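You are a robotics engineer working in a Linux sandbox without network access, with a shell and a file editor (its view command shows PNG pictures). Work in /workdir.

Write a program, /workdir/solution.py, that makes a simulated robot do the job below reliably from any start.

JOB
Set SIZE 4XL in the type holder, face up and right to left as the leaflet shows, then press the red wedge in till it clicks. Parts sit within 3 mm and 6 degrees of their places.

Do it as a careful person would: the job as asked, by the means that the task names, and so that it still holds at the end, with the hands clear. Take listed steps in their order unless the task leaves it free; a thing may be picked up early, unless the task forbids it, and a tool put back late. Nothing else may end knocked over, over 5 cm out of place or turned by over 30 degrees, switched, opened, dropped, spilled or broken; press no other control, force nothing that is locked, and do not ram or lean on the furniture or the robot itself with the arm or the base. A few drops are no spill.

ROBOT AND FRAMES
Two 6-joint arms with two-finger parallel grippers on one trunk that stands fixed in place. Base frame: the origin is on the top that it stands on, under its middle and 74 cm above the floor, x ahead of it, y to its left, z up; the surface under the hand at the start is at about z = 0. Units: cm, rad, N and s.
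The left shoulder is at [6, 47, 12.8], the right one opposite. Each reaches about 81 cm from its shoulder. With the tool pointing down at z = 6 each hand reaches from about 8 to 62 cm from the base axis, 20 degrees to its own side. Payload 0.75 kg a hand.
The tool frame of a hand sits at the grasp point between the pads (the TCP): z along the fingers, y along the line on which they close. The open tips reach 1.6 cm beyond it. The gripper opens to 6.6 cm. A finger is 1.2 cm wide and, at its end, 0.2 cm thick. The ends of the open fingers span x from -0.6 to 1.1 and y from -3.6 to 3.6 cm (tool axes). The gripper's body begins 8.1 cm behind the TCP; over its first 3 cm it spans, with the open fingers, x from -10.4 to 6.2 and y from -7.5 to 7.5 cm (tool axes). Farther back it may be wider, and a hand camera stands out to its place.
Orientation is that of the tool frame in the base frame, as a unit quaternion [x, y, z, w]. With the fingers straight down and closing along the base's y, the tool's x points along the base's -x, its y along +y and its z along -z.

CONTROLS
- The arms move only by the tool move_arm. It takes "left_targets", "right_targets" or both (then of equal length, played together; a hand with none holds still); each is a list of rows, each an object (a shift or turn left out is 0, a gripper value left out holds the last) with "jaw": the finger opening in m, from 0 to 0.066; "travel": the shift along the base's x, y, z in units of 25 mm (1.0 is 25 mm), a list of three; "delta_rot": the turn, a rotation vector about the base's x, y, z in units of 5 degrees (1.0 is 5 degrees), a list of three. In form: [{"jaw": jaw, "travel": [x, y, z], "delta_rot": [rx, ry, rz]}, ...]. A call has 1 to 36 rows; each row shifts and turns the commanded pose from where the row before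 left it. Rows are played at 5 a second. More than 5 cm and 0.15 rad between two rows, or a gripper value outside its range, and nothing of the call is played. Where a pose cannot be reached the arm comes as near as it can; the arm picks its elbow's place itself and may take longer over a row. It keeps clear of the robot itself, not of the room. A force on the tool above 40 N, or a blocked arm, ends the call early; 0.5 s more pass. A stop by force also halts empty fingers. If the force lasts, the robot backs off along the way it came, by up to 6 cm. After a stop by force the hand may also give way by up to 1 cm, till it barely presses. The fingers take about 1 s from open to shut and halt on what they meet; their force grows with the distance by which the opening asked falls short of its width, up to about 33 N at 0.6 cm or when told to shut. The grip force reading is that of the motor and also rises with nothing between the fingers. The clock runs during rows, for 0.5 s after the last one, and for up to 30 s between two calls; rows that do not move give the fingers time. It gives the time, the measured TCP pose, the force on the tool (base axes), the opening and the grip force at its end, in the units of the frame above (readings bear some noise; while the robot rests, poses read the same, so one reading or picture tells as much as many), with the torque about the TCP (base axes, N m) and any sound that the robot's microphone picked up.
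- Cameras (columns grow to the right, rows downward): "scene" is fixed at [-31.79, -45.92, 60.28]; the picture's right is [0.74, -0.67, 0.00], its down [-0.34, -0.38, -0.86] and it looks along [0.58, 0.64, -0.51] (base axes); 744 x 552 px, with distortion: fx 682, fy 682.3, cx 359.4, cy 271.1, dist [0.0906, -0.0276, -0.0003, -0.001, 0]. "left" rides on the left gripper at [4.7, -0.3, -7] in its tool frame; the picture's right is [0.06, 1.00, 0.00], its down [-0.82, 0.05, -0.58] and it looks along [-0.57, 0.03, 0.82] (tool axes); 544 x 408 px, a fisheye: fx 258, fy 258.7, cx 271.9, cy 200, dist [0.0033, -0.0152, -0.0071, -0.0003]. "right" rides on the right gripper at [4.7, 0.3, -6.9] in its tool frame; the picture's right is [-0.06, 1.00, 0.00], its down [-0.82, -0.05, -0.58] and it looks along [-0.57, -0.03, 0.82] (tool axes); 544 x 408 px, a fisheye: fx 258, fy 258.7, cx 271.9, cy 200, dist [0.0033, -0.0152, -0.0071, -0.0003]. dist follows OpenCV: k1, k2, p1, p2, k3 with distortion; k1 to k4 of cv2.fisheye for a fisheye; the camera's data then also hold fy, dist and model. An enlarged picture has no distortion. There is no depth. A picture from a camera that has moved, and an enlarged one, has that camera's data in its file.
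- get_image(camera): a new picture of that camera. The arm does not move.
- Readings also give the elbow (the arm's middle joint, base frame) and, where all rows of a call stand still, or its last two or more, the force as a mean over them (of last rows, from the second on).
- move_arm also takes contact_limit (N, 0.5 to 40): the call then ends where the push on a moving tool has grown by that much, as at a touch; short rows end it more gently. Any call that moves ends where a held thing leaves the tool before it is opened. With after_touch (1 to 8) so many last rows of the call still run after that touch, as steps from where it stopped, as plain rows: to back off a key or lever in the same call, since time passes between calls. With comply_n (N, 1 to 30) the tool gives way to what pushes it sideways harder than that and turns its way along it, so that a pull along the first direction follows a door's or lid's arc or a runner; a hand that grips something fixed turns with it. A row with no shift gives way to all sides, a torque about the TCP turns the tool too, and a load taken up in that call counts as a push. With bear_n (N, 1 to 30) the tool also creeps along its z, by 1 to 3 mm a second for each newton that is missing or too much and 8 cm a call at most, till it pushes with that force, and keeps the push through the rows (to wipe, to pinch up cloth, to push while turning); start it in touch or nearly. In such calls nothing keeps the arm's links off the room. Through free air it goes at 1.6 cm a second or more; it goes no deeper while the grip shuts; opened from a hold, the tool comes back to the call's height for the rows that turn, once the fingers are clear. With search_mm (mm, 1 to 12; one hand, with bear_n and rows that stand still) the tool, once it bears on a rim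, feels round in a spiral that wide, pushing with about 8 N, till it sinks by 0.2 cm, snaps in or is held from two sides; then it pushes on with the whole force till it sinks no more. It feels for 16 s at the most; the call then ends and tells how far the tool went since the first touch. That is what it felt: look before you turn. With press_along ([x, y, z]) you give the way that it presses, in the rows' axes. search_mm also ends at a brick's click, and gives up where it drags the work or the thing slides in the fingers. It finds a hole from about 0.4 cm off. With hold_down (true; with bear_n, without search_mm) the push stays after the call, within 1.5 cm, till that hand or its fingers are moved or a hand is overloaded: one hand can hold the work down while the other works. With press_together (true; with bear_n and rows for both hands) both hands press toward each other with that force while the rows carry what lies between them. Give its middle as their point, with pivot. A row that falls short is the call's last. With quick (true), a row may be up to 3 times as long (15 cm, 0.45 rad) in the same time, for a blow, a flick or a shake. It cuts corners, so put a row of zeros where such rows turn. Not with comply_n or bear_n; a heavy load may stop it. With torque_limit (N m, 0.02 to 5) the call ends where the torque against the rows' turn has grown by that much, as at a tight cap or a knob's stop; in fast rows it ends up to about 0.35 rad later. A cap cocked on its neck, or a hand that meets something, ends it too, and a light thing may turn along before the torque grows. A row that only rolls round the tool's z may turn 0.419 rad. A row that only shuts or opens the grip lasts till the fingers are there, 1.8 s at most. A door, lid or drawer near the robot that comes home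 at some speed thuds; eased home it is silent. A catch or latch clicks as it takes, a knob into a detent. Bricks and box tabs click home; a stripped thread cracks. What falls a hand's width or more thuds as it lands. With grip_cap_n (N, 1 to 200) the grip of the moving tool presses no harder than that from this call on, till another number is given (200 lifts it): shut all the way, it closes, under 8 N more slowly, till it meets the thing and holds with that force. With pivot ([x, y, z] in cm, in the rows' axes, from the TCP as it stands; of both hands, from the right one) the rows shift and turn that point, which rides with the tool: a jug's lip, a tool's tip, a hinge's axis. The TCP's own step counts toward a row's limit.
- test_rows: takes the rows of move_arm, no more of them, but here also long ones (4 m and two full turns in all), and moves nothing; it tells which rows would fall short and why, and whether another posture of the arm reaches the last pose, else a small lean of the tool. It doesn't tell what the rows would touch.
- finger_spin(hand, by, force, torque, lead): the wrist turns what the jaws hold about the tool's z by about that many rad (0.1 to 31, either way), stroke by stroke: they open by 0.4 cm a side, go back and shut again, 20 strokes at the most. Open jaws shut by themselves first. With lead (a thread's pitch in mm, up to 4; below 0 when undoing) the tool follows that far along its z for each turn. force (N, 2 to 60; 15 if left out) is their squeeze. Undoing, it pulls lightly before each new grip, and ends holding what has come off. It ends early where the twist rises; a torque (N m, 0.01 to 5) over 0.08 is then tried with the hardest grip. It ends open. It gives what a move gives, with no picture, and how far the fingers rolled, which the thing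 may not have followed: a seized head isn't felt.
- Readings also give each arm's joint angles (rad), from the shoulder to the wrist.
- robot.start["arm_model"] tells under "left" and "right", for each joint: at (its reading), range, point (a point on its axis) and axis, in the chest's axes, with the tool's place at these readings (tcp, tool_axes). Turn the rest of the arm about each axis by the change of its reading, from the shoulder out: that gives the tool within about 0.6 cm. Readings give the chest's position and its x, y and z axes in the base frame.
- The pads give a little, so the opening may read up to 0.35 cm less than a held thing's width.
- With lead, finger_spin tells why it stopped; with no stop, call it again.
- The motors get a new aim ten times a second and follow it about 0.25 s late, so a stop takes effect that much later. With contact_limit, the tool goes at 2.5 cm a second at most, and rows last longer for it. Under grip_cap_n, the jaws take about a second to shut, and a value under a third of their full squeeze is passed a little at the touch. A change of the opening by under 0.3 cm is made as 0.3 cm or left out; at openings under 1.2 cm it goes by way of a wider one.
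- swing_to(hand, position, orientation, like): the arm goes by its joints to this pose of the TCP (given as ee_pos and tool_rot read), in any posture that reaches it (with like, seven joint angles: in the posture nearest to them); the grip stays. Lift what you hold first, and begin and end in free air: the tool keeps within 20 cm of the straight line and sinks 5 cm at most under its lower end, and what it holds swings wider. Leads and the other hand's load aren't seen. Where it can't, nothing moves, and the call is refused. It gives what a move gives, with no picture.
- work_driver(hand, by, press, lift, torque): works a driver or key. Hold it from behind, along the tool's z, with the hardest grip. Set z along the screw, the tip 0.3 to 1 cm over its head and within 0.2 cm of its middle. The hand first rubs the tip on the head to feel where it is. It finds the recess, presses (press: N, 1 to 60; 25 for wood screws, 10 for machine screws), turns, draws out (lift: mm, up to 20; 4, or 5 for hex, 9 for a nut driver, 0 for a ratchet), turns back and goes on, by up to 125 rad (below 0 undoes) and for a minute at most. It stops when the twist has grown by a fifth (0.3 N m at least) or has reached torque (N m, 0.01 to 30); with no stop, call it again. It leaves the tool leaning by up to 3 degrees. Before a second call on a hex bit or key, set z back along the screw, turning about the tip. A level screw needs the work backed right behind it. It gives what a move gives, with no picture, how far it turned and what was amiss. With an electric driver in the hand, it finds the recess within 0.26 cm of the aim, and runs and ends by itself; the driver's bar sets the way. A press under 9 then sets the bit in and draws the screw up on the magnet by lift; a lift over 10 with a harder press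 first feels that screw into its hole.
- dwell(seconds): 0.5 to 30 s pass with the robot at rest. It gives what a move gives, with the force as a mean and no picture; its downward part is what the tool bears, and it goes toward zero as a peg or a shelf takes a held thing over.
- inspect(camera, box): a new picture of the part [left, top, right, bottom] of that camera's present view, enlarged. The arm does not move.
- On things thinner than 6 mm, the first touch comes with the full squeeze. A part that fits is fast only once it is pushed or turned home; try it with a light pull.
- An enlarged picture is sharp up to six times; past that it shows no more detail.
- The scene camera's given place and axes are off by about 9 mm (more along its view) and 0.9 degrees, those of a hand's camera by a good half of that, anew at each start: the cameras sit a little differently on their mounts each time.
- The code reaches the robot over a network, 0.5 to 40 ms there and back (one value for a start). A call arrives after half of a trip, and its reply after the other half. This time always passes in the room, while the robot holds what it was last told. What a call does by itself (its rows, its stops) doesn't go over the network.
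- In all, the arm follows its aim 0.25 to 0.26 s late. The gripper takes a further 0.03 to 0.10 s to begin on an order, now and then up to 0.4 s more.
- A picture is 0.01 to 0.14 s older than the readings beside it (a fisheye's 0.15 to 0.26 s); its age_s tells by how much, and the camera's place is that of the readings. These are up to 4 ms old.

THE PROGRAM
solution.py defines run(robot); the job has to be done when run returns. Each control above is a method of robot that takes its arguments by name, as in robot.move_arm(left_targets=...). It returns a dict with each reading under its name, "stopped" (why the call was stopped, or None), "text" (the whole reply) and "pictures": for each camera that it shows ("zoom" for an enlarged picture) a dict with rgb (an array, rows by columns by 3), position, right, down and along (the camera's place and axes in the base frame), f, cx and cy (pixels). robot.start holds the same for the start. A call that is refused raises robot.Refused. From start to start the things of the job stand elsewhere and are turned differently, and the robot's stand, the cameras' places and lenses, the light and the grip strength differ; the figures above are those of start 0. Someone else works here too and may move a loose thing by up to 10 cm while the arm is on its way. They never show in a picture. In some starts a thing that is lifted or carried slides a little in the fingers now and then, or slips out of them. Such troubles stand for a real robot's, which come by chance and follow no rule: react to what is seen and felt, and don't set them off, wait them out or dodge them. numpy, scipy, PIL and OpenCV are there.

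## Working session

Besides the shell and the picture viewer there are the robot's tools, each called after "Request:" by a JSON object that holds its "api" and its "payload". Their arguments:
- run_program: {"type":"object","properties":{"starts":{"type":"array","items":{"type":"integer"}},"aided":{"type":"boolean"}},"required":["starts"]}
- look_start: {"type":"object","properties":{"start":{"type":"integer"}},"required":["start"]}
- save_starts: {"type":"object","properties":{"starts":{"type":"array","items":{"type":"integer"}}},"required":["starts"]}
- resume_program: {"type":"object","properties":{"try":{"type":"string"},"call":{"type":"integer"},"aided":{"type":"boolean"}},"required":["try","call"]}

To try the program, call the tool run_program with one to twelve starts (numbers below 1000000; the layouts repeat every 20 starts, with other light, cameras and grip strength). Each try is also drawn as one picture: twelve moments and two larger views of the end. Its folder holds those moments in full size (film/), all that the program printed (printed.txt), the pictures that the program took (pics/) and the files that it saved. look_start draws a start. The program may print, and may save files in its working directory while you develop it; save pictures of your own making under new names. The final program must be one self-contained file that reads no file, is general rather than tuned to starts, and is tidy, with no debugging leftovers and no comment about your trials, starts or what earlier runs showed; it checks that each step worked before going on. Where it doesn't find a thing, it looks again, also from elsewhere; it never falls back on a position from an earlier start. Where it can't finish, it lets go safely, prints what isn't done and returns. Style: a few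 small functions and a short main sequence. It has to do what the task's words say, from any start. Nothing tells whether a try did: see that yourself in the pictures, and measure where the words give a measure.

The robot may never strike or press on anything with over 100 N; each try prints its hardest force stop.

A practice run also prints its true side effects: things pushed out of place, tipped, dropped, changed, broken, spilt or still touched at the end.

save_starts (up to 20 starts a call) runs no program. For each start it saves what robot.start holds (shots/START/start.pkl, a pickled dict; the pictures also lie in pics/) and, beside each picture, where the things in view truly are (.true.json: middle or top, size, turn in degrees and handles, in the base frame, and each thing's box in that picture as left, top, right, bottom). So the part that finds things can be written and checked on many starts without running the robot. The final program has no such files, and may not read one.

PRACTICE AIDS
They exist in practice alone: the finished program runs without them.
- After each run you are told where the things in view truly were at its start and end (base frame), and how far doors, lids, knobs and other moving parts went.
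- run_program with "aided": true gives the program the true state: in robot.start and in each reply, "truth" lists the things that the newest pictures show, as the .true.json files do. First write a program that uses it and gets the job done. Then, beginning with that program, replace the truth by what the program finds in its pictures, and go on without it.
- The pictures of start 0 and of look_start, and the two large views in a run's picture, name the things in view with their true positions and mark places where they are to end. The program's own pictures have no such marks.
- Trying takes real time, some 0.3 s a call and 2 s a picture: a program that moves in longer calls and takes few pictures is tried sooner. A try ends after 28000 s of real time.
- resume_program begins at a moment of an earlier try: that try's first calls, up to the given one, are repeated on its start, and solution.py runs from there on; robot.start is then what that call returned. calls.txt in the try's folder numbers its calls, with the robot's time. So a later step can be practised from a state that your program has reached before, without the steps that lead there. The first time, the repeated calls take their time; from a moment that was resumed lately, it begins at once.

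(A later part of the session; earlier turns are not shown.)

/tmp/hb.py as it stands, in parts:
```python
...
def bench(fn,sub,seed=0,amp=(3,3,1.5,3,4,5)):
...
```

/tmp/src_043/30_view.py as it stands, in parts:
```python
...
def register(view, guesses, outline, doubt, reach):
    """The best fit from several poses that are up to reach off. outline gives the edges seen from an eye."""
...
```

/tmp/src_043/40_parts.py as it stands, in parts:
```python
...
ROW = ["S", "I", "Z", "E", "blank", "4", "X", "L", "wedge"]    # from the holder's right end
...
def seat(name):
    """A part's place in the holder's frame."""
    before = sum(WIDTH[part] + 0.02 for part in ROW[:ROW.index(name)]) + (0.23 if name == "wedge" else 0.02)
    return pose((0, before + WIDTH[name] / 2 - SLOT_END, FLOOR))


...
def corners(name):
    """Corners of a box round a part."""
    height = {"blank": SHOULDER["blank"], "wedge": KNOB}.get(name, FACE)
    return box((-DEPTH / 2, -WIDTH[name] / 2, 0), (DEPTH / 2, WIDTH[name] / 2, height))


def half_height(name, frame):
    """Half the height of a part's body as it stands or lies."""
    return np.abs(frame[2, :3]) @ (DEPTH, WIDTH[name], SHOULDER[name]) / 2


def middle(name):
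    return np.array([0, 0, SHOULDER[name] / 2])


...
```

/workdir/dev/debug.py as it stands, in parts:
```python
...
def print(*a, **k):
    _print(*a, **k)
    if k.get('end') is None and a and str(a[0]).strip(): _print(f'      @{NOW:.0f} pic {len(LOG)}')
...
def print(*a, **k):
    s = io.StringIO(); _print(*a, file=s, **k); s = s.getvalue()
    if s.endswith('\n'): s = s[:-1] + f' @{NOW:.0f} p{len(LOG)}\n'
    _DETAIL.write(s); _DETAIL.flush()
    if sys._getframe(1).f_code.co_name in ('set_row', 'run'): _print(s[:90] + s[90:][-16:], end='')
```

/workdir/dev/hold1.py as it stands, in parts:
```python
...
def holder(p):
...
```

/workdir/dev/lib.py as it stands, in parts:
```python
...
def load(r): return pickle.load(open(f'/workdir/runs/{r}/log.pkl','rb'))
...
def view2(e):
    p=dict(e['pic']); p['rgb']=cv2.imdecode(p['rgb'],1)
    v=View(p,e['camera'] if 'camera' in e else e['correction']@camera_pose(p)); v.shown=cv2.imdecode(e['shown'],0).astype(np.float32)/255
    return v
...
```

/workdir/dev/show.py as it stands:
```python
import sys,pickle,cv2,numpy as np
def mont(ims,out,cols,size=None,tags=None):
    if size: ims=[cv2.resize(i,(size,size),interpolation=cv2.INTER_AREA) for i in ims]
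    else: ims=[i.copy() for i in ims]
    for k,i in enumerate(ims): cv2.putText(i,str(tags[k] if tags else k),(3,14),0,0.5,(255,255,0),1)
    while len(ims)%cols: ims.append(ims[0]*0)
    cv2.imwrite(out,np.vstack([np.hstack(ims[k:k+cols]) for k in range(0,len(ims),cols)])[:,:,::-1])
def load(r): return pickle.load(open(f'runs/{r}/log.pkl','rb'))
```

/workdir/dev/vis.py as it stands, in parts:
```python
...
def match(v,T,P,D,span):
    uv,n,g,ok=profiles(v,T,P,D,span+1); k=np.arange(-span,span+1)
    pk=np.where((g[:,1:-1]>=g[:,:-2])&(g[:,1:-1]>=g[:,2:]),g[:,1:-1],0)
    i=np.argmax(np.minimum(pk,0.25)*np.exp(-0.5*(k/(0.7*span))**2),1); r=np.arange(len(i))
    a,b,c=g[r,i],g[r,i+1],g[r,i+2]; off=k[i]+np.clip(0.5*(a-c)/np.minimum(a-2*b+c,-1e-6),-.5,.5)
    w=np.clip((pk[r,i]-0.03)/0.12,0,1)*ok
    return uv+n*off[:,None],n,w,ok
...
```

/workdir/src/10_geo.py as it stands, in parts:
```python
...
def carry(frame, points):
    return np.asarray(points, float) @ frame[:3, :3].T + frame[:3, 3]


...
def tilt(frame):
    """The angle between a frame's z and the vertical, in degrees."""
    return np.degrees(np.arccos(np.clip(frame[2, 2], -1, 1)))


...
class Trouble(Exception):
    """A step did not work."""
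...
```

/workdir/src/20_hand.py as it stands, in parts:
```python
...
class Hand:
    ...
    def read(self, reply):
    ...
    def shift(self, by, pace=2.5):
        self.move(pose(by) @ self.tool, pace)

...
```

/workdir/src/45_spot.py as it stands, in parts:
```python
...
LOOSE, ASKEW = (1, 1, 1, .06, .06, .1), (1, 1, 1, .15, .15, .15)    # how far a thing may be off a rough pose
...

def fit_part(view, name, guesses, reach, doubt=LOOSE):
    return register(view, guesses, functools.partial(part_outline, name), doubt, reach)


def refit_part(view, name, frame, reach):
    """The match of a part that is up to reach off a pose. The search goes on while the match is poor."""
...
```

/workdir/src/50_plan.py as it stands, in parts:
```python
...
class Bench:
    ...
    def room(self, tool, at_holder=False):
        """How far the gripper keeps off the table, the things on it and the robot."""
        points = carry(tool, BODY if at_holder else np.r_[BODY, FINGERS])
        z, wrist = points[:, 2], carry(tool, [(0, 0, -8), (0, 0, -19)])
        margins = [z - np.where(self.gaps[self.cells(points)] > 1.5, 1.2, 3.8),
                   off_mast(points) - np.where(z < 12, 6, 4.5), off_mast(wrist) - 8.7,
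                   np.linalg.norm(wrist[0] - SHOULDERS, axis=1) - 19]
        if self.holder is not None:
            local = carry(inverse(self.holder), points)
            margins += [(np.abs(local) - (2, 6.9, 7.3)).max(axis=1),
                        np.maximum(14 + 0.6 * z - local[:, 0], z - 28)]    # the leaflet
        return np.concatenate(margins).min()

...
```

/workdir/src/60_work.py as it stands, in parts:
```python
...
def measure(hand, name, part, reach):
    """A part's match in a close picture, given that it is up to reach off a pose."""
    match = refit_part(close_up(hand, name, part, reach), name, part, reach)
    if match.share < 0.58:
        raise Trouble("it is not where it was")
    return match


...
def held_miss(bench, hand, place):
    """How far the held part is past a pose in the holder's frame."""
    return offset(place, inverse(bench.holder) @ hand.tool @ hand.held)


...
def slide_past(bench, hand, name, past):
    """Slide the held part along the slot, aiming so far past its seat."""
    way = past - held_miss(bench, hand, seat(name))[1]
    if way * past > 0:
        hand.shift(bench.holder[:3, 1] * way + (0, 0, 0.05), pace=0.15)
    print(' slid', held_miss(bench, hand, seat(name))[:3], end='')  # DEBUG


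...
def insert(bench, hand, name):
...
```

```bash
cd /workdir; export OMP_NUM_THREADS=1; cp -r src /tmp/src_045; cat > /tmp/a3.py <<'E'
exec(open('/workdir/dev/lib.py').read())
import os
cases=[]
for r in sorted(glob.glob('/workdir/runs/04[0-5]_start*')):
    r=os.path.basename(r)
    try: L=load(r)
    except Exception: continue
    for i in range(1,len(L)-1):
        e=L[i]
        if e['tag']=='measure' and L[i-1]['tag'] in('examine','pick') and e['fits'] and len(e['row'])<9:
            name=ROW[len(e['row'])]; prior=e['fits'][0]['guess']
            best=max(e['fits'],key=lambda f:(f['q']-.5)*len(f['edges']))
            n=L[i+1]; nxt=None
            if n['tag']=='measure' and n['fits']:
                nxt=max(n['fits'],key=lambda f:(f['q']-.5)*len(f['edges']))
            cases.append((r,i,name,prior,best['frame'],best['q'],nxt and nxt['frame'],nxt and nxt['q'],e))
pickle.dump(cases,open('/tmp/near.pkl','wb'))
low=np.array([carry(c[4],corners(c[2]))[:,2].min() for c in cases]); print(len(cases),np.sort(low)[:15])
d=np.array([ (c[4]-c[3])[:3,3] for c in cases]); print(np.percentile(np.abs(d),[50,90,97,100],axis=0))
for c in cases:
    if c[5]<0.85 or c[7] is None or c[7]<0.8: print(c[0],c[1],c[2],'prior',c[3][:3,3],'fit',c[4][:3,3],round(c[5],2),'tilt',round(tilt(c[4])),'next',None if c[6] is None else (c[6][:3,3],round(c[7],2)))
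E
python /tmp/a3.py
```

```text
411 [-2.88 -2.39 -2.14 -2.13 -1.96 -1.89 -1.29 -1.28 -1.21 -1.19 -1.12 -1.1  -1.03 -0.93 -0.9 ]
[[0.36 0.35 0.21]
 [0.89 0.91 0.76]
 [1.3  2.14 1.82]
 [1.86 3.35 3.07]]
043_start45 19 S prior [ 36.36 -33.07  -0.31] fit [ 35.92 -31.43   1.68] 0.08 tilt 1 next None
043_start45 75 Z prior [13.53 -7.17  0.67] fit [13.65 -6.45  0.95] 0.99 tilt 90 next (array([13.64, -6.41,  1.02]), np.float64(0.78))
043_start45 117 Z prior [ 13.81 -11.77   0.95] fit [ 14.51 -11.74   0.88] 0.97 tilt 91 next (array([ 14.69, -11.67,   0.89]), np.float64(0.75))
043_start45 125 Z prior [10.39 -4.82  0.85] fit [10.79 -4.23  1.26] 0.97 tilt 92 next (array([10.79, -4.15,  1.29]), np.float64(0.8))
043_start45 217 blank prior [29.22 18.22 -0.31] fit [29.9  18.57  0.04] 0.85 tilt 90 next (array([29.85, 18.49,  0.25]), np.float64(0.8))
043_start45 341 wedge prior [20.8   2.45  0.16] fit [20.19  2.02 -0.2 ] 0.81 tilt 1 next None
043_start45 354 wedge prior [16.68  2.8   0.17] fit [16.6   2.84  0.18] 0.95 tilt 1 next None
043_start46 168 L prior [32.81  2.89  5.44] fit [32.6  -0.04  3.98] 0.66 tilt 89 next (array([32.72, -0.13,  4.24]), np.float64(0.67))
043_start46 182 L prior [23.21 -1.62  0.5 ] fit [23.41 -1.86  0.05] 0.52 tilt 95 next None
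043_start46 199 L prior [23.81 -6.32  0.3 ] fit [24.49 -6.68  0.56] 0.85 tilt 94 next (array([24.36, -6.66,  0.59]), np.float64(0.6))
043_start46 235 wedge prior [16.36  6.7  -0.77] fit [17.04  6.98 -0.63] 0.97 tilt 1 next None
043_start46 243 wedge prior [16.29  7.4  -0.68] fit [16.41  7.4  -0.58] 0.83 tilt 1 next None
043_start47 77 blank prior [32.45 34.47  1.37] fit [32.67 33.99  2.29] 0.84 tilt 90 next (array([32.62, 33.99,  2.43]), np.float64(0.85))
043_start47 164 wedge prior [11.86 10.57 -0.61] fit [12.45 11.03 -0.38] 0.93 tilt 1 next None
043_start47 174 wedge prior [16.59 14.17  0.63] fit [17.01 14.83  0.65] 0.69 tilt 90 next (array([17.02, 14.89,  0.68]), np.float64(0.69))
043_start47 182 wedge prior [12.82 15.55  0.56] fit [12.57 15.12  0.67] 0.66 tilt 88 next (array([12.59, 15.13,  0.73]), np.float64(0.7))
043_start47 190 wedge prior [15.9  14.75 -0.26] fit [15.49 14.02 -0.49] 0.88 tilt 1 next None
043_start48 33 I prior [33.13 20.14  1.29] fit [33.35 21.48 -1.68] 0.68 tilt 84 next (array([33.42, 21.18, -0.56]), np.float64(0.61))
043_start48 188 wedge prior [26.58 18.74 -0.5 ] fit [26.82 19.55 -0.31] 0.79 tilt 2 next None
043_start49 30 S prior [14.64 -4.96 -0.05] fit [15.16 -5.62  0.47] 0.96 tilt 91 next (array([15.16, -5.65,  0.51]), np.float64(0.75))
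043_start49 46 S prior [ 12.2  -16.29  -0.22] fit [ 12.32 -15.97  -0.31] 0.87 tilt 1 next (array([ 12.17, -15.96,  -0.34]), np.float64(0.77))
043_start49 126 blank prior [23.42 18.66 -0.92] fit [22.99 19.42 -0.2 ] 0.85 tilt 3 next (array([22.79, 19.68, -0.17]), np.float64(0.84))
043_start49 135 blank prior [22.06 18.75  0.37] fit [21.48 18.99  0.78] 0.86 tilt 86 next (array([21.37, 18.99,  0.46]), np.float64(0.78))
043_start49 156 4 prior [ 31.23 -32.63  -0.42] fit [ 30.55 -32.52  -0.09] 0.91 tilt 1 next (array([ 30.63, -32.6 ,  -0.07]), np.float64(0.78))
043_start49 177 X prior [26.8  -3.53  5.59] fit [28.46 -2.96  7.11] 0.48 tilt 152 next None
043_start49 261 wedge prior [18.16  3.66 -0.31] fit [18.18  4.13 -0.17] 0.93 tilt 2 next None
043_start49 263 wedge prior [18.15  4.38 -0.16] fit [17.69  3.91 -0.2 ] 0.92 tilt 3 next (array([17.69,  3.54, -0.08]), np.float64(0.73))
043_start49 272 wedge prior [18.12  4.75 -0.55] fit [18.08  4.76 -0.47] 0.93 tilt 1 next None
043_start61 128 wedge prior [ 7.05 -4.28 -0.07] fit [ 7.78 -3.8   0.28] 0.97 tilt 1 next None
043_start61 135 wedge prior [ 7.1  -3.82 -0.03] fit [ 7.87 -3.87  0.3 ] 0.97 tilt 1 next None
043_start61 137 wedge prior [ 7.74 -3.75  0.3 ] fit [ 7.27 -4.01  0.18] 0.77 tilt 1 next (array([ 7.47, -3.99,  0.12]), np.float64(0.79))
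044_start50 19 S prior [ 34.53 -24.43   0.85] fit [ 34.16 -24.08   1.06] 0.98 tilt 2 next (array([ 34.08, -23.84,   1.16]), np.float64(0.75))
044_start50 26 S prior [ 33.95 -23.89   0.94] fit [ 33.85 -24.67   1.15] 0.96 tilt 1 next (array([ 33.92, -24.75,   1.24]), np.float64(0.76))
044_start50 74 blank prior [35.4  22.79  0.1 ] fit [35.28 21.67 -0.99] 0.93 tilt 89 next (array([35.09, 21.86, -1.8 ]), np.float64(0.67))
044_start50 86 blank prior [39.04 24.69 -0.37] fit [39.25 24.56  0.48] 0.82 tilt 88 next (array([39.18, 24.61,  0.55]), np.float64(0.78))
044_start50 155 wedge prior [15.73  7.72 -0.44] fit [14.99  8.12 -0.4 ] 0.96 tilt 2 next None
044_start50 164 wedge prior [16.23  7.14 -0.52] fit [17.04  7.06 -0.37] 0.9 tilt 1 next None
044_start50 166 wedge prior [17.1   6.97 -0.36] fit [17.08  7.02 -0.4 ] 0.8 tilt 1 next (array([17.03,  6.92, -0.32]), np.float64(0.77))
044_start51 191 wedge prior [25.73  9.45 -0.58] fit [25.47 10.08 -0.38] 0.96 tilt 0 next None
044_start52 19 S prior [ 33.2  -25.06  -0.16] fit [ 33.14 -25.1   -0.13] 0.97 tilt 1 next (array([ 33.1 , -25.24,  -0.02]), np.float64(0.75))
044_start52 76 blank prior [45.01 25.1   0.05] fit [43.53 24.91 -1.21] 0.88 tilt 90 next (array([43.53, 25.66, -2.23]), np.float64(0.64))
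044_start52 96 blank prior [29.72 37.24 -0.39] fit [30.22 37.69 -0.32] 0.82 tilt 1 next (array([30.24, 37.83, -0.3 ]), np.float64(0.85))
044_start52 144 L prior [34.37  8.08  5.42] fit [34.44  8.74  4.96] 0.6 tilt 90 next (array([34.68,  8.97,  5.1 ]), np.float64(0.45))
044_start52 163 wedge prior [24.1  10.53 -0.23] fit [24.59 10.57 -0.08] 0.81 tilt 1 next None
044_start53 53 I prior [29.49 11.84  1.32] fit [29.6  12.39  1.52] 0.93 tilt 91 next (array([29.72, 12.35,  1.61]), np.float64(0.77))
044_start53 61 I prior [34.3  36.58  1.21] fit [34.62 38.22  2.26] 0.21 tilt 90 next None
044_start53 64 I prior [34.6  37.54  0.73] fit [34.61 38.38 -0.04] 0.36 tilt 94 next None
044_start53 75 I prior [30.14 36.44  1.13] fit [30.3  38.32  1.26] 0.03 tilt 90 next None
044_start53 78 I prior [30.92 37.19  0.88] fit [30.97 39.04 -1.49] 0.3 tilt 86 next None
044_start53 86 I prior [30.39 35.24  1.2 ] fit [30.26 32.87  3.09] 0.08 tilt 94 next None
044_start53 95 I prior [31.44 35.83  1.13] fit [31.38 38.21  0.9 ] 0.03 tilt 94 next None
044_start53 106 I prior [36.72 38.48  1.15] fit [36.13 38.9  -0.88] 0.38 tilt 94 next None
044_start53 190 E prior [28.66 39.2   0.59] fit [28.1  39.55  0.61] 0.83 tilt 89 next (array([28.02, 39.58,  0.62]), np.float64(0.71))
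044_start65 134 E prior [29.59 30.59  2.31] fit [28.55 29.78  1.85] 0.81 tilt 176 next (array([28.67, 29.97,  1.78]), np.float64(0.49))
044_start65 147 E prior [27.95 39.09  0.19] fit [27.55 37.66 -0.11] 1.0 tilt 88 next (array([27.79, 36.92,  0.08]), np.float64(0.73))
044_start65 257 wedge prior [20.65  2.53  0.09] fit [20.51  2.49  0.15] 0.88 tilt 3 next None
044_start81 19 S prior [ 16.67 -31.83  -0.41] fit [ 17.18 -28.48  -0.48] 0.06 tilt 0 next None
044_start81 48 I prior [18.17 -7.43  5.78] fit [18.84 -8.37  6.93] 0.58 tilt 90 next None
044_start81 51 I prior [18.18 -7.74  6.86] fit [18.92 -8.6   7.8 ] 0.55 tilt 90 next None
044_start81 54 I prior [18.01 -7.96  5.13] fit [17.76 -7.66  5.94] 0.85 tilt 90 next (array([18.09, -7.3 ,  6.12]), np.float64(0.61))
044_start81 59 I prior [17.82 -7.56  6.23] fit [19.11 -9.92  3.16] 0.98 tilt 93 next None
044_start81 71 I prior [18.14 -7.69  6.84] fit [17.77 -7.47  5.54] 0.79 tilt 88 next None
044_start81 74 I prior [17.8  -7.5   6.24] fit [ 19.29 -10.36   8.8 ] 1.0 tilt 92 next (array([19.7 , -9.68,  7.45]), np.float64(0.64))
044_start81 79 I prior [18.14 -7.73  5.74] fit [19.06 -9.88  3.28] 0.81 tilt 96 next None
044_start81 82 I prior [18.19 -7.76  5.49] fit [18.16 -7.53  5.57] 0.92 tilt 91 next (array([18.28, -7.54,  5.59]), np.float64(0.71))
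044_start81 86 I prior [18.39 -7.48  5.26] fit [18.98 -9.78  3.6 ] 0.69 tilt 96 next None
044_start81 89 I prior [18.2  -7.62  5.48] fit [19.03 -9.75  6.35] 0.85 tilt 90 next (array([19.02, -9.89,  6.86]), np.float64(0.65))
044_start81 97 I prior [17.82 -7.56  6.25] fit [ 19.33 -10.45   8.19] 0.94 tilt 88 next (array([19.67, -9.88,  7.17]), np.float64(0.71))
044_start81 121 I prior [17.8  -7.98  4.89] fit [16.9  -9.84  2.87] 0.6 tilt 90 next None
044_start81 124 I prior [17.99 -7.36  6.89] fit [19.29 -9.81  5.54] 0.91 tilt 93 next (array([19.76, -9.88,  5.55]), np.float64(0.76))
044_start81 170 S prior [ 31.29 -35.21  -0.31] fit [ 30.55 -35.46  -0.27] 0.96 tilt 3 next (array([ 30.4 , -35.86,  -0.07]), np.float64(0.71))
044_start81 300 wedge prior [ 7.62 -3.75 -0.09] fit [ 7.78 -3.98  0.13] 0.88 tilt 2 next None
044_start81 302 wedge prior [ 7.45 -3.82  0.15] fit [ 7.59 -4.07  0.12] 0.86 tilt 3 next (array([ 7.18, -3.75,  0.11]), np.float64(0.76))
044_start81 313 wedge prior [-0.94 -9.73  0.96] fit [-0.15 -9.17  1.29] 0.73 tilt 89 next (array([ 0.01, -9.19,  1.31]), np.float64(0.69))
044_start81 322 wedge prior [ 16.54 -18.84   0.91] fit [ 17.34 -18.24   0.88] 0.71 tilt 88 next (array([ 17.32, -18.32,   1.15]), np.float64(0.75))
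044_start81 330 wedge prior [ 25.74 -32.26  -0.41] fit [ 26.43 -33.1   -0.26] 0.93 tilt 3 next None
045_start54 37 I prior [42.52 21.93 -0.32] fit [40.93 21.51 -2.85] 0.83 tilt 2 next None
045_start54 120 4 prior [ 30.94 -19.13   0.08] fit [ 29.57 -18.68   1.43] 0.17 tilt 4 next None
045_start54 165 wedge prior [12.34 11.21 -0.17] fit [12.36 11.65 -0.08] 0.85 tilt 1 next None
045_start55 73 blank prior [32.09 24.44 -0.77] fit [31.21 24.65 -0.15] 0.77 tilt 2 next (array([31.37, 24.63, -0.01]), np.float64(0.93))
045_start55 116 X prior [11.78 28.85 -0.3 ] fit [10.92 29.34 -0.18] 0.86 tilt 4 next (array([11.32, 29.14, -0.  ]), np.float64(0.77))
045_start55 143 wedge prior [11.08 13.2  -0.25] fit [10.46 13.11 -0.21] 0.87 tilt 2 next None
045_start56 25 S prior [ 28.73 -29.77  -0.55] fit [ 27.68 -29.9   -0.26] 0.98 tilt 2 next (array([ 27.52, -29.64,  -0.09]), np.float64(0.77))
045_start56 75 S prior [23.15 -5.26  7.85] fit [22.85 -8.14  4.8 ] 0.86 tilt 178 next (array([22.79, -8.17,  5.58]), np.float64(0.75))
045_start56 94 S prior [ 30.19 -38.58   0.03] fit [ 29.62 -38.33  -0.67] 0.87 tilt 84 next None
045_start56 102 S prior [ 30.85 -38.36  -0.2 ] fit [ 29.58 -38.3   -0.52] 0.87 tilt 84 next None
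045_start56 267 wedge prior [15.02  3.39 -0.74] fit [14.72  2.71 -0.63] 0.83 tilt 1 next None
045_start56 276 wedge prior [16.06  1.18 -0.64] fit [15.95  1.68 -0.51] 0.7 tilt 4 next None
045_start56 278 wedge prior [15.95  1.76 -0.52] fit [15.53  1.96 -0.57] 0.9 tilt 3 next (array([15.09,  2.03, -0.48]), np.float64(0.78))
045_start57 19 S prior [ 31.47 -20.8    0.81] fit [ 30.82 -20.19   0.83] 0.93 tilt 4 next (array([ 30.79, -19.73,   0.98]), np.float64(0.76))
045_start57 82 4 prior [ 31.1  -16.42   0.72] fit [ 30.93 -15.66   1.05] 0.98 tilt 2 next (array([ 31.18, -15.54,   1.1 ]), np.float64(0.79))
045_start57 94 X prior [ 1.11 20.31 -0.01] fit [ 1.17 20.61  0.07] 0.95 tilt 1 next (array([ 1.08, 20.54,  0.1 ]), np.float64(0.78))
045_start57 100 X prior [ 1.33 20.65 -0.22] fit [ 1.43 20.6  -0.12] 0.99 tilt 5 next (array([ 0.79, 20.84,  0.08]), np.float64(0.73))
045_start57 106 X prior [ 1.17 20.84 -0.25] fit [ 0.39 20.62  0.05] 0.84 tilt 1 next (array([ 0.37, 20.7 ,  0.13]), np.float64(0.76))
045_start57 140 wedge prior [20.8  14.9  -0.39] fit [20.46 15.12 -0.13] 0.77 tilt 2 next None
045_start58 218 wedge prior [ 8.7   9.02 -0.58] fit [ 8.29  8.71 -0.46] 0.8 tilt 2 next None
045_start58 226 wedge prior [ 8.81  9.36 -0.48] fit [ 8.36  8.88 -0.39] 0.81 tilt 1 next None
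045_start58 233 wedge prior [ 8.83  9.85 -0.48] fit [ 8.36  9.52 -0.35] 0.79 tilt 2 next None
045_start59 198 wedge prior [24.07  4.03 -0.67] fit [23.89  4.17 -0.45] 0.87 tilt 0 next None
045_start59 207 wedge prior [23.9   3.31 -0.2 ] fit [23.69  3.87 -0.2 ] 0.89 tilt 1 next None
```

```bash
cd /workdir; export OMP_NUM_THREADS=1; python - <<'E'
import re
p='src/45_spot.py'; s=open(p).read()
s=s.replace('''def fit_part(view, name, guesses, reach, doubt=LOOSE):
    return register(view, guesses, functools.partial(part_outline, name), doubt, reach)
''','''def sunken(name, frame):
    """Whether a part would lie deeper in the table than the readings can be wrong."""
    return carry(frame, middle(name))[2] - half_height(name, frame) < -1.6


def fit_part(view, name, guesses, reach, doubt=LOOSE):
    guesses = [guess for guess in guesses if not sunken(name, guess)] or guesses
    return register(view, guesses, functools.partial(part_outline, name), doubt, reach)
''')
open(p,'w').write(s)
p='src/60_work.py'; s=open(p).read()
s=s.replace('''    if match.share < 0.58:
        raise Trouble("it is not where it was")''','''    if match.share < 0.58 or sunken(name, match.frame):
        raise Trouble("it is not where it was")''')
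s=s.replace('''    """Slide the held part along the slot, aiming so far past its seat."""
    way = past - held_miss(bench, hand, seat(name))[1]
    if way * past > 0:
        hand.shift(bench.holder[:3, 1] * way + (0, 0, 0.05), pace=0.15)
''','''    """Slide the held part along the slot, aiming so far past its seat, but not on against what stops it early."""
    way = past - held_miss(bench, hand, seat(name))[1]
    for step in (way - 0.4 * np.sign(way), 0.4 * np.sign(way)) if abs(way) > 0.6 else (way,):
        if way * past > 0:
            hand.shift((bench.holder[:3, 1] + (0, 0, 0.05 / way)) * step, pace=0.15)
        if abs(past - held_miss(bench, hand, seat(name))[1]) > 0.7:
            break
''')
open(p,'w').write(s)
E
cat > /tmp/a4.py <<'E'
exec(open('/workdir/dev/lib.py').read())
cases=pickle.load(open('/tmp/near.pkl','rb'))
pl=np.array([carry(c[3],middle(c[2]))[2]-half_height(c[2],c[3]) for c in cases]); print('prior lows',np.sort(pl)[:12])
t=time.time()
for r,i,name,prior,old,q,nxt,nq,e in cases:
    if prior[2,3]>3.5: continue
    if not (q<0.9 or i%5==0): continue
    m=refit_part(view2(e),name,prior,2.5)
    d=np.linalg.norm((m.frame-old)[:3,3])
    if d>0.3 and max(q,m.share)>.58: print(r,i,name,'old',old[:3,3],round(q,2),'new',m.frame[:3,3],round(m.share,2),sunken(name,m.frame),'next',None if nxt is None else (nxt[:3,3],round(nq,2)))
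print(time.time()-t)
E
python /tmp/a4.py
```

```text
prior lows [-1.03 -1.02 -1.01 -0.98 -0.97 -0.92 -0.89 -0.88 -0.87 -0.87 -0.87 -0.85]
043_start48 33 I old [33.35 21.48 -1.68] 0.68 new [33.2  21.16 -0.83] 0.65 False next (array([33.42, 21.18, -0.56]), np.float64(0.61))
045_start54 37 I old [40.93 21.51 -2.85] 0.83 new [41.54 21.72 -0.73] 0.96 False next None
045_start56 113 S old [ 36.56 -37.65   1.  ] 0.85 new [ 36.57 -37.28  -0.02] 0.97 False next (array([ 36.46, -37.29,   0.54]), np.float64(0.86))
67.15509986877441
```

```bash
cd /workdir; export OMP_NUM_THREADS=1; python - <<'E'
p='src/60_work.py'; s=open(p).read()
a=s.index('    way = past - held_miss(bench, hand, seat(name))[1]'); b=s.index("    print(' slid'")
s=s[:a]+'''    way = past - held_miss(bench, hand, seat(name))[1]
    last = 0.4 * np.sign(way) * (abs(way) > 0.6)
    if way * past > 0:
        hand.shift(bench.holder[:3, 1] * (way - last) + (0, 0, 0.05), pace=0.15)
        if last and abs(past - held_miss(bench, hand, seat(name))[1]) < 0.7:
            hand.shift(bench.holder[:3, 1] * last, pace=0.15)
'''+s[b:]
open(p,'w').write(s)
E
ls shots/0 shots/0/pics; python - <<'E'
import json,glob
d=json.load(open(glob.glob('/workdir/shots/16/pics/*scene*.true.json')[0])); print(json.dumps(d)[:1500])
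E
```

```text
shots/0:
pics
start.pkl

shots/0/pics:
000_left.json
000_left.png
000_left.true.json
000_right.json
000_right.png
000_right.true.json
000_scene.json
000_scene.png
000_scene.true.json
{"time_s": 0.0, "things": [{"name": "letter s type", "centre": [28.8, -30.2, 1.2], "size": [1.2, 1.8, 2.3], "yaw": 31.0, "tilt": 0, "foot_top_z": [0.0, 2.3], "box": [384, 218, 391, 232]}, {"name": "letter i type", "centre": [34.5, 10.9, 1.2], "size": [0.8, 1.8, 2.3], "yaw": 93.0, "tilt": 0, "foot_top_z": [0.0, 2.3], "box": [192, 337, 207, 352]}, {"name": "letter z type", "centre": [14.9, -11.1, 1.2], "size": [1.2, 1.8, 2.3], "yaw": 48.0, "tilt": 0, "foot_top_z": [0.0, 2.3], "box": [396, 301, 407, 321]}, {"name": "letter e type", "centre": [28.1, 30.7, 1.2], "size": [1.1, 1.8, 2.3], "yaw": -113.0, "tilt": 0, "foot_top_z": [0.0, 2.3], "box": [109, 453, 128, 480]}, {"name": "blank type", "centre": [23.0, 19.9, 1.0], "size": [1.0, 1.8, 2.0], "yaw": 83.0, "tilt": 0, "foot_top_z": [0.0, 2.0], "box": [210, 412, 227, 435]}, {"name": "figure four type", "centre": [32.2, -22.2, 1.2], "size": [1.3, 1.8, 2.3], "yaw": 173.0, "tilt": 0, "foot_top_z": [0.0, 2.3], "box": [340, 233, 353, 250]}, {"name": "letter x type", "centre": [17.7, 28.6, 1.2], "size": [1.4, 1.8, 2.3], "yaw": -13.0, "tilt": 0, "foot_top_z": [0.0, 2.3], "box": [187, 481, 211, 509]}, {"name": "letter l type", "centre": [11.5, -25.0, 1.2], "size": [1.1, 1.8, 2.3], "yaw": 110.0, "tilt": 0, "foot_top_z": [0.0, 2.3], "box": [457, 264, 470, 280]}, {"name": "locking wedge", "centre": [14.9, 2.1, 2.0], "size": [1.8, 1.8, 4.0], "yaw": -60.0, "tilt": 0, "foot_top_z": [0.0, 4.1], "box": [346, 343, 360, 373]}, {"name": "type leaflet",
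```

```bash
cd /workdir; python - <<'E'
import json,glob,numpy as np,collections
np.set_printoptions(precision=1,suppress=True,linewidth=200)
for s in range(20):
    T={}
    for f in glob.glob(f'/workdir/shots/{s}/pics/*.true.json'):
        for t in json.load(open(f))['things']: T[t['name']]=t
    hold=[t for n,t in T.items() if 'holder' in n or 'label' in n]
    out=[]
    for n,t in T.items():
        if 'type' in n and 'leaflet' not in n and 'holder' not in n or 'wedge' in n: continue
        c=t.get('centre') or t.get('top')
        out.append(f"{n}{np.array(c)}{np.array(t.get('size',[]))}" if s in(0,16) else f"{n}{np.array(c)[:2]}")
    ys=[t['centre'][1] for n,t in T.items() if n.endswith('type') or 'wedge' in n]
    print(s,min(ys),max(ys),'; '.join(out))
E
```

```text
0 -24.3 36.1 sample label[39.   9.   0.1][12.5  4.   0.2]
1 -32.9 27.6 type leaflet[45.5  0.7]; sample label[29. -6.]
2 -32.7 29.2 sample label[44. -1.]
3 -28.3 28.9 sample label[39.  4.]
4 -27.8 30.7 type leaflet[54.   6.6]; sample label[39.  4.]
5 -34.2 26.5 type leaflet[48.3  4.6]; sample label[34. -6.]
6 -34.1 28.5 sample label[44. -1.]
7 -22.1 41.6 press ram[ 32.  -44.8]; pivot pin[ 32.  -49.3]; lower die[ 32.  -40.3]; parts block[ 32.  -44.8]; thumb nut[ 22.  -50.5]; edge guide[ 22.2 -43. ]
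8 -23.5 37.2 sample label[44.  9.]; type leaflet[60.9 10.8]
9 -35.8 25.9 type leaflet[50.1 -7.5]; sample label[34. -6.]
10 -24.2 33.0 type leaflet[49.8 -3.1]; sample label[34. -1.]
11 -30.7 33.4 sample label[44. -1.]
12 -25.7 34.3 sample label[44.  4.]
13 -32.4 31.0 type leaflet[50.4  6.6]; sample label[34. -1.]
14 -29.1 33.3 sample label[39.  4.]; type leaflet[56.3  6.4]
15 -27.7 32.2 type leaflet[48.5  8.2]; sample label[34. -1.]
16 -30.2 30.7 type leaflet[48.7 -9.9 13.3][42.  19.3 26.5]; sample label[34.  -1.   0.1][12.5  4.   0.2]
17 -24.9 30.1 sample label[34. -1.]; type leaflet[49.7  6.9]
18 -34.2 30.4 type leaflet[ 51.5 -10.5]; sample label[34. -1.]
19 -32.5 29.3 sample label[39. -6.]; type leaflet[54.4 -3.8]
```

View /workdir/shots/16/pics/000_scene.png

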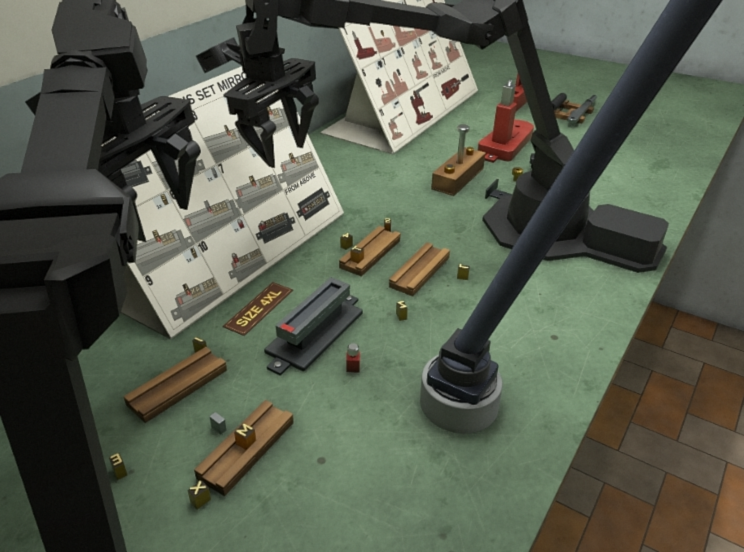

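```bash
cd /workdir; python - <<'E'
import sys,cv2; sys.path.insert(0,'dev')
import numpy as np
ims=[cv2.resize(cv2.imread(f'shots/{s}/pics/000_scene.png'),(372,276),interpolation=cv2.INTER_AREA) for s in range(20)]
for s,i in enumerate(ims): cv2.putText(i,str(s),(5,20),0,.7,(0,255,255),2)
cv2.imwrite('dev/a.png',np.vstack([np.hstack(ims[k:k+5]) for k in range(0,20,5)]))
E
```

```text
(no output)
```

View /workdir/dev/a.png

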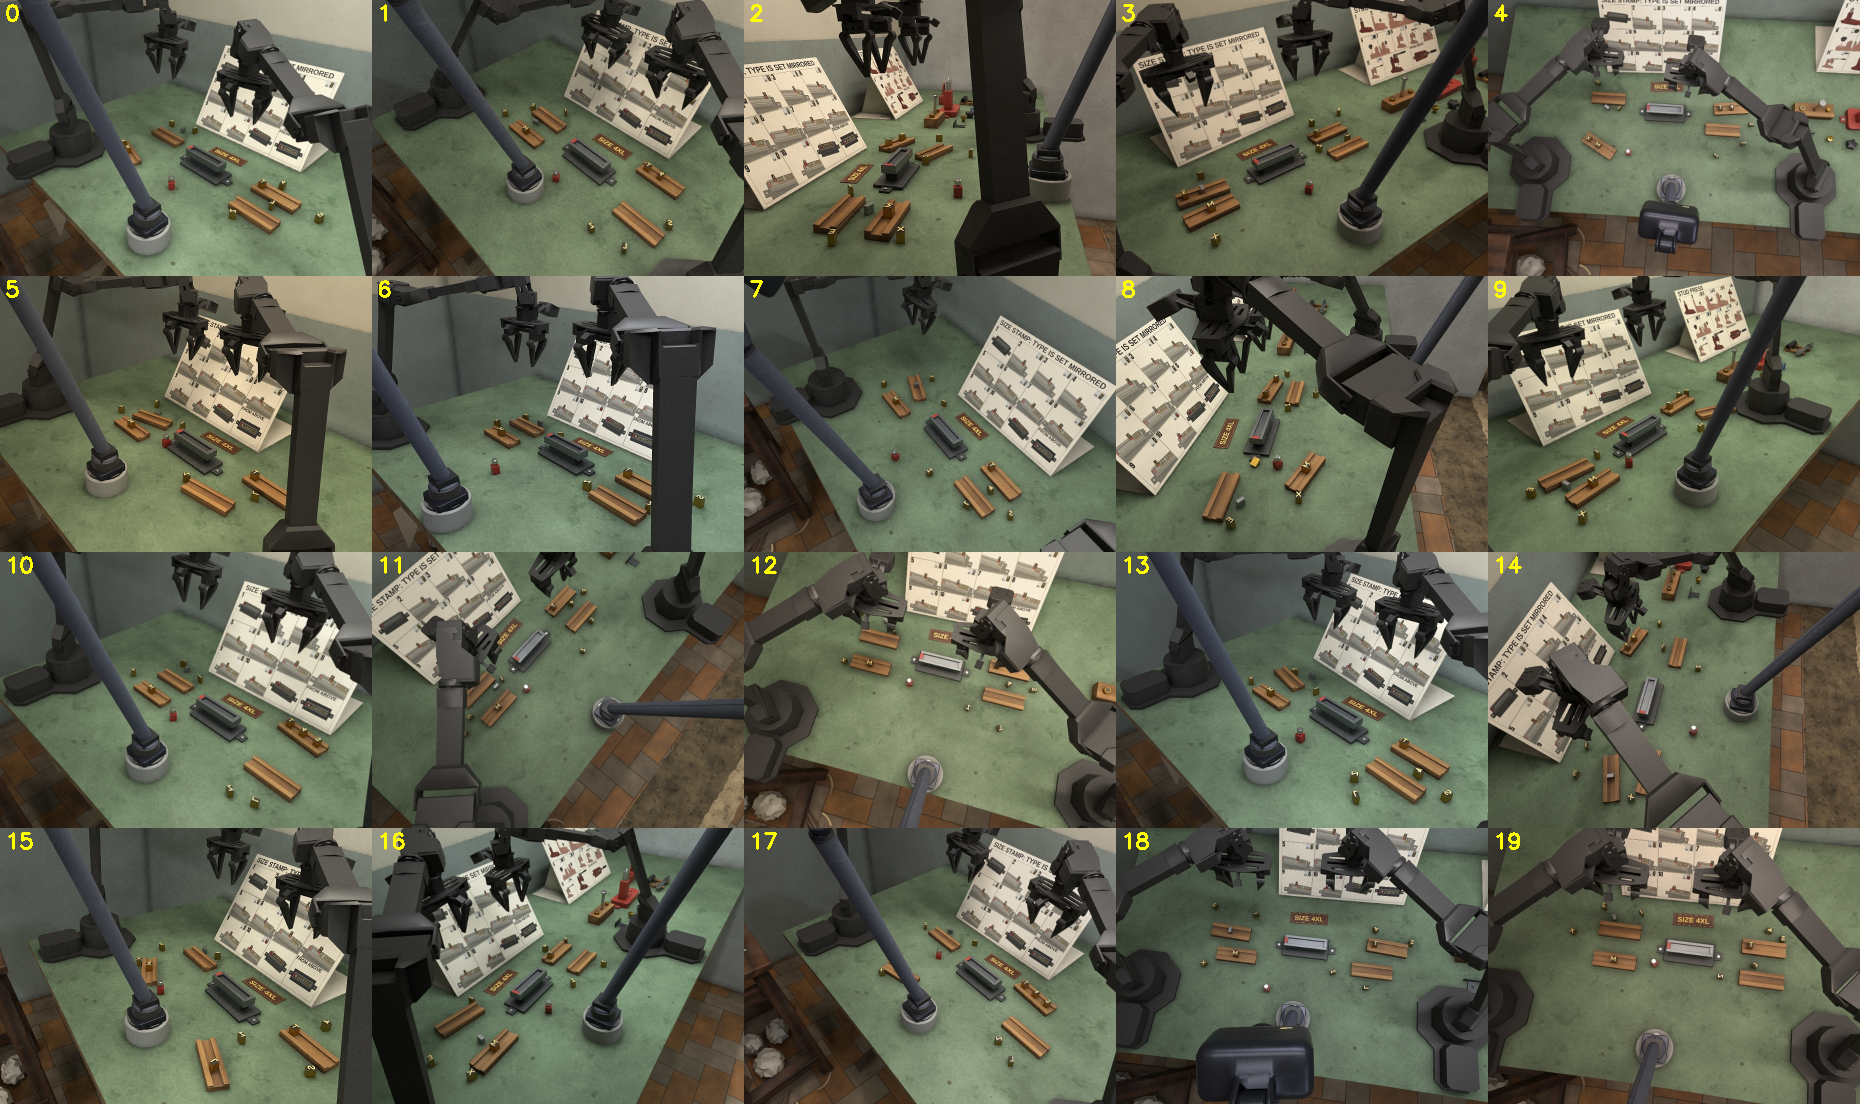

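```bash
cd /workdir; export OMP_NUM_THREADS=1; python - <<'E'
p='src/50_plan.py'; s=open(p).read()
s=s.replace('''                        np.maximum(14 + 0.6 * z - local[:, 0], z - 28)]    # the leaflet
''','''                        np.maximum(14 + 0.6 * z - local[:, 0], z - 28),    # the leaflet
                        np.maximum(45 + local[:, 1], z - 12)]    # the press farther along the bench
''')
open(p,'w').write(s)
E
cat /tmp/t3.py; time python /tmp/t3.py 1 | tail -30
```

```text
exec(open('/workdir/dev/lib.py').read())
# geometric play-through of standing a fallen part up
rng=np.random.default_rng(int(sys.argv[1]))
for run,i in (('043_start45',137),('043_start61',100),('043_start49',184),('043_start47',30),('039_start41',60),('038_start28',60),('038_start36',60),('038_start35',60)):
    b,L=rebuild(run,i); res=[]
    for trial in range(4):
        name=ROW[rng.integers(0,9)]; b.cramped=None; b.neighbours=[]; rest=RESTS[rng.integers(1,6)]
        while True:
            p=np.array([rng.uniform(12,32),rng.uniform(-30,30),0])
            if b.gaps[b.cells(p)]>1.5: break
        part=pose(p+(0,0,half_height(name,rest)))@turned(z=rng.uniform(0,360))@rest@pose(-middle(name))
        log=name+':'; t=time.time()
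        try:
          for k in range(12):
            g,part=choose_grip(b,name,part,b.hands); h=g.hand
            h.reading=h.as_read(part@inverse(g.held)); h.held=g.held
            if tilt(part)>30: h.held=pose((0,0,TIP))@turned(y=rng.normal(0,3))@pose((0,0,-TIP))@g.held
            steps=steps_left(b,h,name,h.held,.4); log+=' %s%.1f'%(h.side[0],steps)
            if not steps: break
            part=choose_rest(b,h,name,steps); h.held=None
            part=pose((*rng.normal(0,.8,2),0))@part; c=carry(part,middle(name))
            ax=np.argmax(np.abs(part[2,:3])); tv=np.cross(part[:3,ax],(0,0,np.sign(part[2,ax])))
            R=turned(z=rng.normal(0,3))@pose(turn=tv*np.arcsin(np.linalg.norm(tv))/max(np.linalg.norm(tv),1e-9))@pose(turn=part[:3,:3])
            part=pose((c[0],c[1],half_height(name,R)))@R@pose(-middle(name))
        except Trouble as e: log+=' '+str(e)
        res.append(log+' (%.0fs)'%(time.time()-t))
    print(run,' | '.join(res),flush=True)
043_start45 blank: r1.1 r0.0 (1s) | 4: l1.1 l0.0 (0s) | wedge: r1.1 r0.0 (1s) | X: r3.0 l3.0 l2.0 l1.1 l0.0 (4s)
043_start61 E: l2.0 l1.1 l0.0 (0s) | L: r3.0 r2.0 r2.0 l2.0 l1.1 l0.0 (7s) | 4: r1.0 r0.0 (2s) | blank: r1.1 r0.0 (1s)
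043_start49 blank: r2.0 r1.1 r0.0 (0s) | X: l1.1 l0.0 (0s) | wedge: l2.0 l1.0 l0.0 (0s) | S: r2.0 r1.1 r0.0 (0s)
043_start47 S: l1.1 l0.0 (0s) | E: l2.0 l1.1 l0.0 (0s) | L: r2.0 r1.0 l0.0 (1s) | blank: r1.0 r0.0 (2s)
039_start41 L: r2.0 r1.1 r0.0 (1s) | E: l1.1 l0.0 (0s) | S: l2.0 l1.1 l0.0 (1s) | S: r1.1 r0.0 (1s)
038_start28 S: r1.0 r0.0 (0s) | 4: l2.0 r1.1 l0.0 (0s) | wedge: r1.1 l0.0 (1s) | L: r1.0 l0.0 (1s)
038_start36 L: r2.0 l3.0 l2.0 r2.0 l2.0 r2.0 l2.0 r2.0 l2.0 r2.0 l2.0 l1.0 (12s) | I: l2.0 l1.0 l0.0 (0s) | Z: l1.1 l0.0 (0s) | X: l2.0 l1.1 l0.0 (0s)
038_start35 wedge: r1.0 l0.0 (1s) | X: l1.1 l0.0 (0s) | L: l1.1 l0.0 (0s) | S: r1.1 r0.0 (0s)
real	0m48.613s
user	0m47.823s
sys	0m1.197s
```

```bash
cd /workdir; export OMP_NUM_THREADS=1; for s in 2 3 4 5; do python /tmp/t3.py $s; done
```

```text
043_start45 L: r2.0 r1.1 r0.0 (1s) | Z: l2.0 l1.1 l0.0 (0s) | blank: l1.1 l0.0 (0s) | L: r2.0 r2.0 r1.1 r0.0 (2s)
043_start61 S: l2.0 l1.1 l0.0 (0s) | Z: r2.0 r2.0 r2.0 r1.1 r0.0 (3s) | wedge: l3.0 l2.0 l2.0 r2.0 r1.0 r0.0 (9s) | L: l1.1 l0.0 (0s)
043_start49 wedge: l1.0 l0.0 (0s) | 4: r1.1 r0.0 (0s) | E: r2.0 r1.1 r0.0 (1s) | Z: l2.0 l1.1 l0.0 (1s)
043_start47 Z: l1.0 l0.0 (0s) | wedge: r1.0 r1.0 l0.0 (6s) | L: l2.0 l1.1 l0.0 (0s) | Z: l2.0 l1.0 l0.0 (0s)
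039_start41 4: l2.0 l1.1 l0.0 (0s) | wedge: l2.0 l1.0 l0.0 (0s) | E: r2.0 r1.1 r0.0 (1s) | S: l2.0 l1.1 l0.0 (0s)
038_start28 X: r1.1 l0.0 (0s) | X: l1.1 l0.0 (0s) | 4: l3.0 r2.0 r1.1 l0.0 (1s) | I: l2.0 l1.1 l0.0 (1s)
038_start36 E: l1.1 l0.0 (0s) | blank: l0.0 (0s) | blank: r0.0 (0s) | S: r2.0 l1.0 l0.0 (0s)
038_start35 L: l3.0 l2.0 l1.1 l0.0 (1s) | E: r3.0 r2.0 r1.1 r0.0 (0s) | blank: r1.1 r0.0 (0s) | S: l1.1 l0.0 (0s)
043_start45 L: r1.1 r0.0 (1s) | L: r2.0 r1.1 r0.0 (1s) | blank: r0.0 (0s) | L: r2.0 r1.1 r0.0 (1s)
043_start61 E: l2.0 l1.0 l0.0 (1s) | blank: r1.1 r0.0 (1s) | Z: l3.0 l3.0 l2.0 l2.0 r2.0 r1.1 r0.0 (9s) | S: l2.0 l2.0 l1.1 l0.0 (1s)
043_start49 wedge: r2.0 r2.0 r1.0 r0.0 (1s) | L: r1.1 r0.0 (0s) | L: r1.1 r0.0 (0s) | I: r1.1 r0.0 (0s)
043_start47 E: r2.0 r1.1 r0.0 (1s) | 4: r1.1 l0.0 (0s) | I: l2.0 l1.0 l0.0 (0s) | Z: l1.0 l0.0 (0s)
039_start41 blank: l1.1 l0.0 (0s) | wedge: r2.0 r2.0 l2.0 l1.1 l0.0 (7s) | 4: l2.0 l1.0 l0.0 (0s) | I: r1.1 r0.0 (1s)
038_start28 S: r2.0 r1.0 r0.0 (0s) | L: r1.0 l0.0 (2s) | I: l1.0 l0.0 (0s) | blank: r1.1 l0.0 (1s)
038_start36 blank: r1.0 r0.0 (0s) | I: r2.0 r1.0 r0.0 (1s) | S: r1.1 r0.0 (0s) | blank: l1.0 l0.0 (0s)
038_start35 X: l2.0 l1.1 l0.0 (1s) | L: r2.0 r1.0 r0.0 (0s) | S: r2.0 r1.1 r0.0 (0s) | Z: l1.1 l0.0 (0s)
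043_start45 X: l2.0 l1.0 l0.0 (0s) | wedge: l2.0 l1.0 l0.0 (0s) | blank: l1.1 l0.0 (0s) | I: r3.0 l3.0 l2.0 l1.1 l0.0 (5s)
043_start61 S: r1.0 r0.0 (1s) | blank: l1.1 l0.0 (0s) | 4: r2.0 r1.1 r0.0 (1s) | X: l2.0 l1.1 l0.0 (1s)
043_start49 wedge: r1.1 r0.0 (0s) | X: l2.0 l1.1 l0.0 (1s) | X: l3.0 l3.0 l3.0 l2.0 l1.0 l0.0 (1s) | X: l2.0 r1.1 r0.0 (1s)
043_start47 X: r3.0 r2.0 r1.1 l0.0 (2s) | wedge: l2.0 l1.1 l0.0 (0s) | wedge: r1.0 l0.0 (2s) | S: r1.1 r0.0 (0s)
039_start41 wedge: r2.0 r2.0 r1.1 r0.0 (1s) | wedge: l3.0 l2.0 l1.1 l0.0 (2s) | L: r2.0 r1.1 r0.0 (1s) | L: l1.1 l0.0 (1s)
038_start28 S: r1.1 l0.0 (0s) | Z: r2.0 r1.1 r0.0 (1s) | X: l1.1 l0.0 (0s) | I: r2.0 r1.1 l0.0 (1s)
038_start36 Z: l1.0 l0.0 (0s) | Z: r2.0 r1.0 r0.0 (1s) | X: r1.0 r0.0 (0s) | L: l1.1 l0.0 (0s)
038_start35 L: r3.0 r2.0 r1.1 r0.0 (1s) | 4: r1.0 r0.0 (0s) | Z: r2.0 l1.0 l0.0 (1s) | Z: r2.0 r1.1 r0.0 (0s)
043_start45 X: r3.0 l3.0 l2.0 l1.0 l0.0 (4s) | L: r1.1 r0.0 (1s) | 4: r2.0 r1.1 r0.0 (2s) | blank: l2.0 l1.1 l0.0 (1s)
043_start61 L: l1.1 l0.0 (0s) | E: r2.0 r1.1 r0.0 (1s) | L: l3.0 l2.0 l2.0 r2.0 r1.1 r0.0 (9s) | L: r2.0 r1.1 r0.0 (2s)
043_start49 4: r2.0 r1.0 r0.0 (0s) | L: r1.0 r0.0 (0s) | S: l2.0 l1.0 r0.0 (1s) | X: r2.0 r1.0 r0.0 (1s)
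043_start47 X: r2.0 r1.1 l0.0 (2s) | L: r1.1 l0.0 (1s) | Z: l2.0 l1.0 l0.0 (0s) | blank: l1.0 l0.0 (0s)
039_start41 E: l1.1 l0.0 (0s) | wedge: l1.1 l0.0 (1s) | E: r2.0 r1.1 r0.0 (1s) | L: r2.0 r1.1 r0.0 (1s)
038_start28 blank: l0.0 (0s) | 4: r1.0 l0.0 (0s) | X: r2.0 r1.1 l0.0 (1s) | E: l1.1 l0.0 (0s)
038_start36 blank: r2.0 r1.0 r0.0 (1s) | S: l2.0 l1.1 l0.0 (0s) | wedge: l1.1 l0.0 (0s) | Z: r2.0 l2.0 l1.0 l0.0 (1s)
038_start35 I: r1.1 r0.0 (0s) | E: r1.1 r0.0 (0s) | S: r2.0 r1.1 r0.0 (0s) | E: r2.0 r1.1 r0.0 (0s)
```

```bash
cd /workdir; cat > dev/final.sh <<'E'
#!/bin/bash
cd /workdir; cat src/*.py | grep -v '# DEBUG' > solution.py
python - <<'P'
import ast,collections,re
s=open('/workdir/solution.py').read(); t=ast.parse(s)
print('lines',s.count('\n'),'longest',max(map(len,s.split('\n'))))
loads=collections.Counter([n.id for n in ast.walk(t) if isinstance(n,ast.Name) and isinstance(n.ctx,ast.Load)]+[n.attr for n in ast.walk(t) if isinstance(n,ast.Attribute) and isinstance(n.ctx,ast.Load)])
defs=[n.name for n in ast.walk(t) if isinstance(n,(ast.FunctionDef,ast.ClassDef))]+[n.id for n in ast.walk(t) if isinstance(n,ast.Name) and isinstance(n.ctx,ast.Store)]+[n.attr for n in ast.walk(t) if isinstance(n,ast.Attribute) and isinstance(n.ctx,ast.Store)]+[a.asname or a.name for n in ast.walk(t) if isinstance(n,(ast.Import,ast.ImportFrom)) for a in n.names]
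print('unused',sorted({d for d in defs if not loads[d]}))
for f in ast.walk(t):
    if isinstance(f,ast.FunctionDef):
        L={n.id for n in ast.walk(f) if isinstance(n,ast.Name) and isinstance(n.ctx,ast.Load)}
        S={n.id for n in ast.walk(f) if isinstance(n,ast.Name) and isinstance(n.ctx,ast.Store)}|{a.arg for a in f.args.args}
        if S-L-{'_','self'}: print(f.name,S-L-{'_','self'})
print(re.findall(r'.*(?:DEBUG|open\(|pickle|truth).*',s))
P
E
chmod +x dev/final.sh; dev/final.sh
```

```text
lines 1611 longest 119
unused ['_', '__init__', 'run', 'shows']
[]
```

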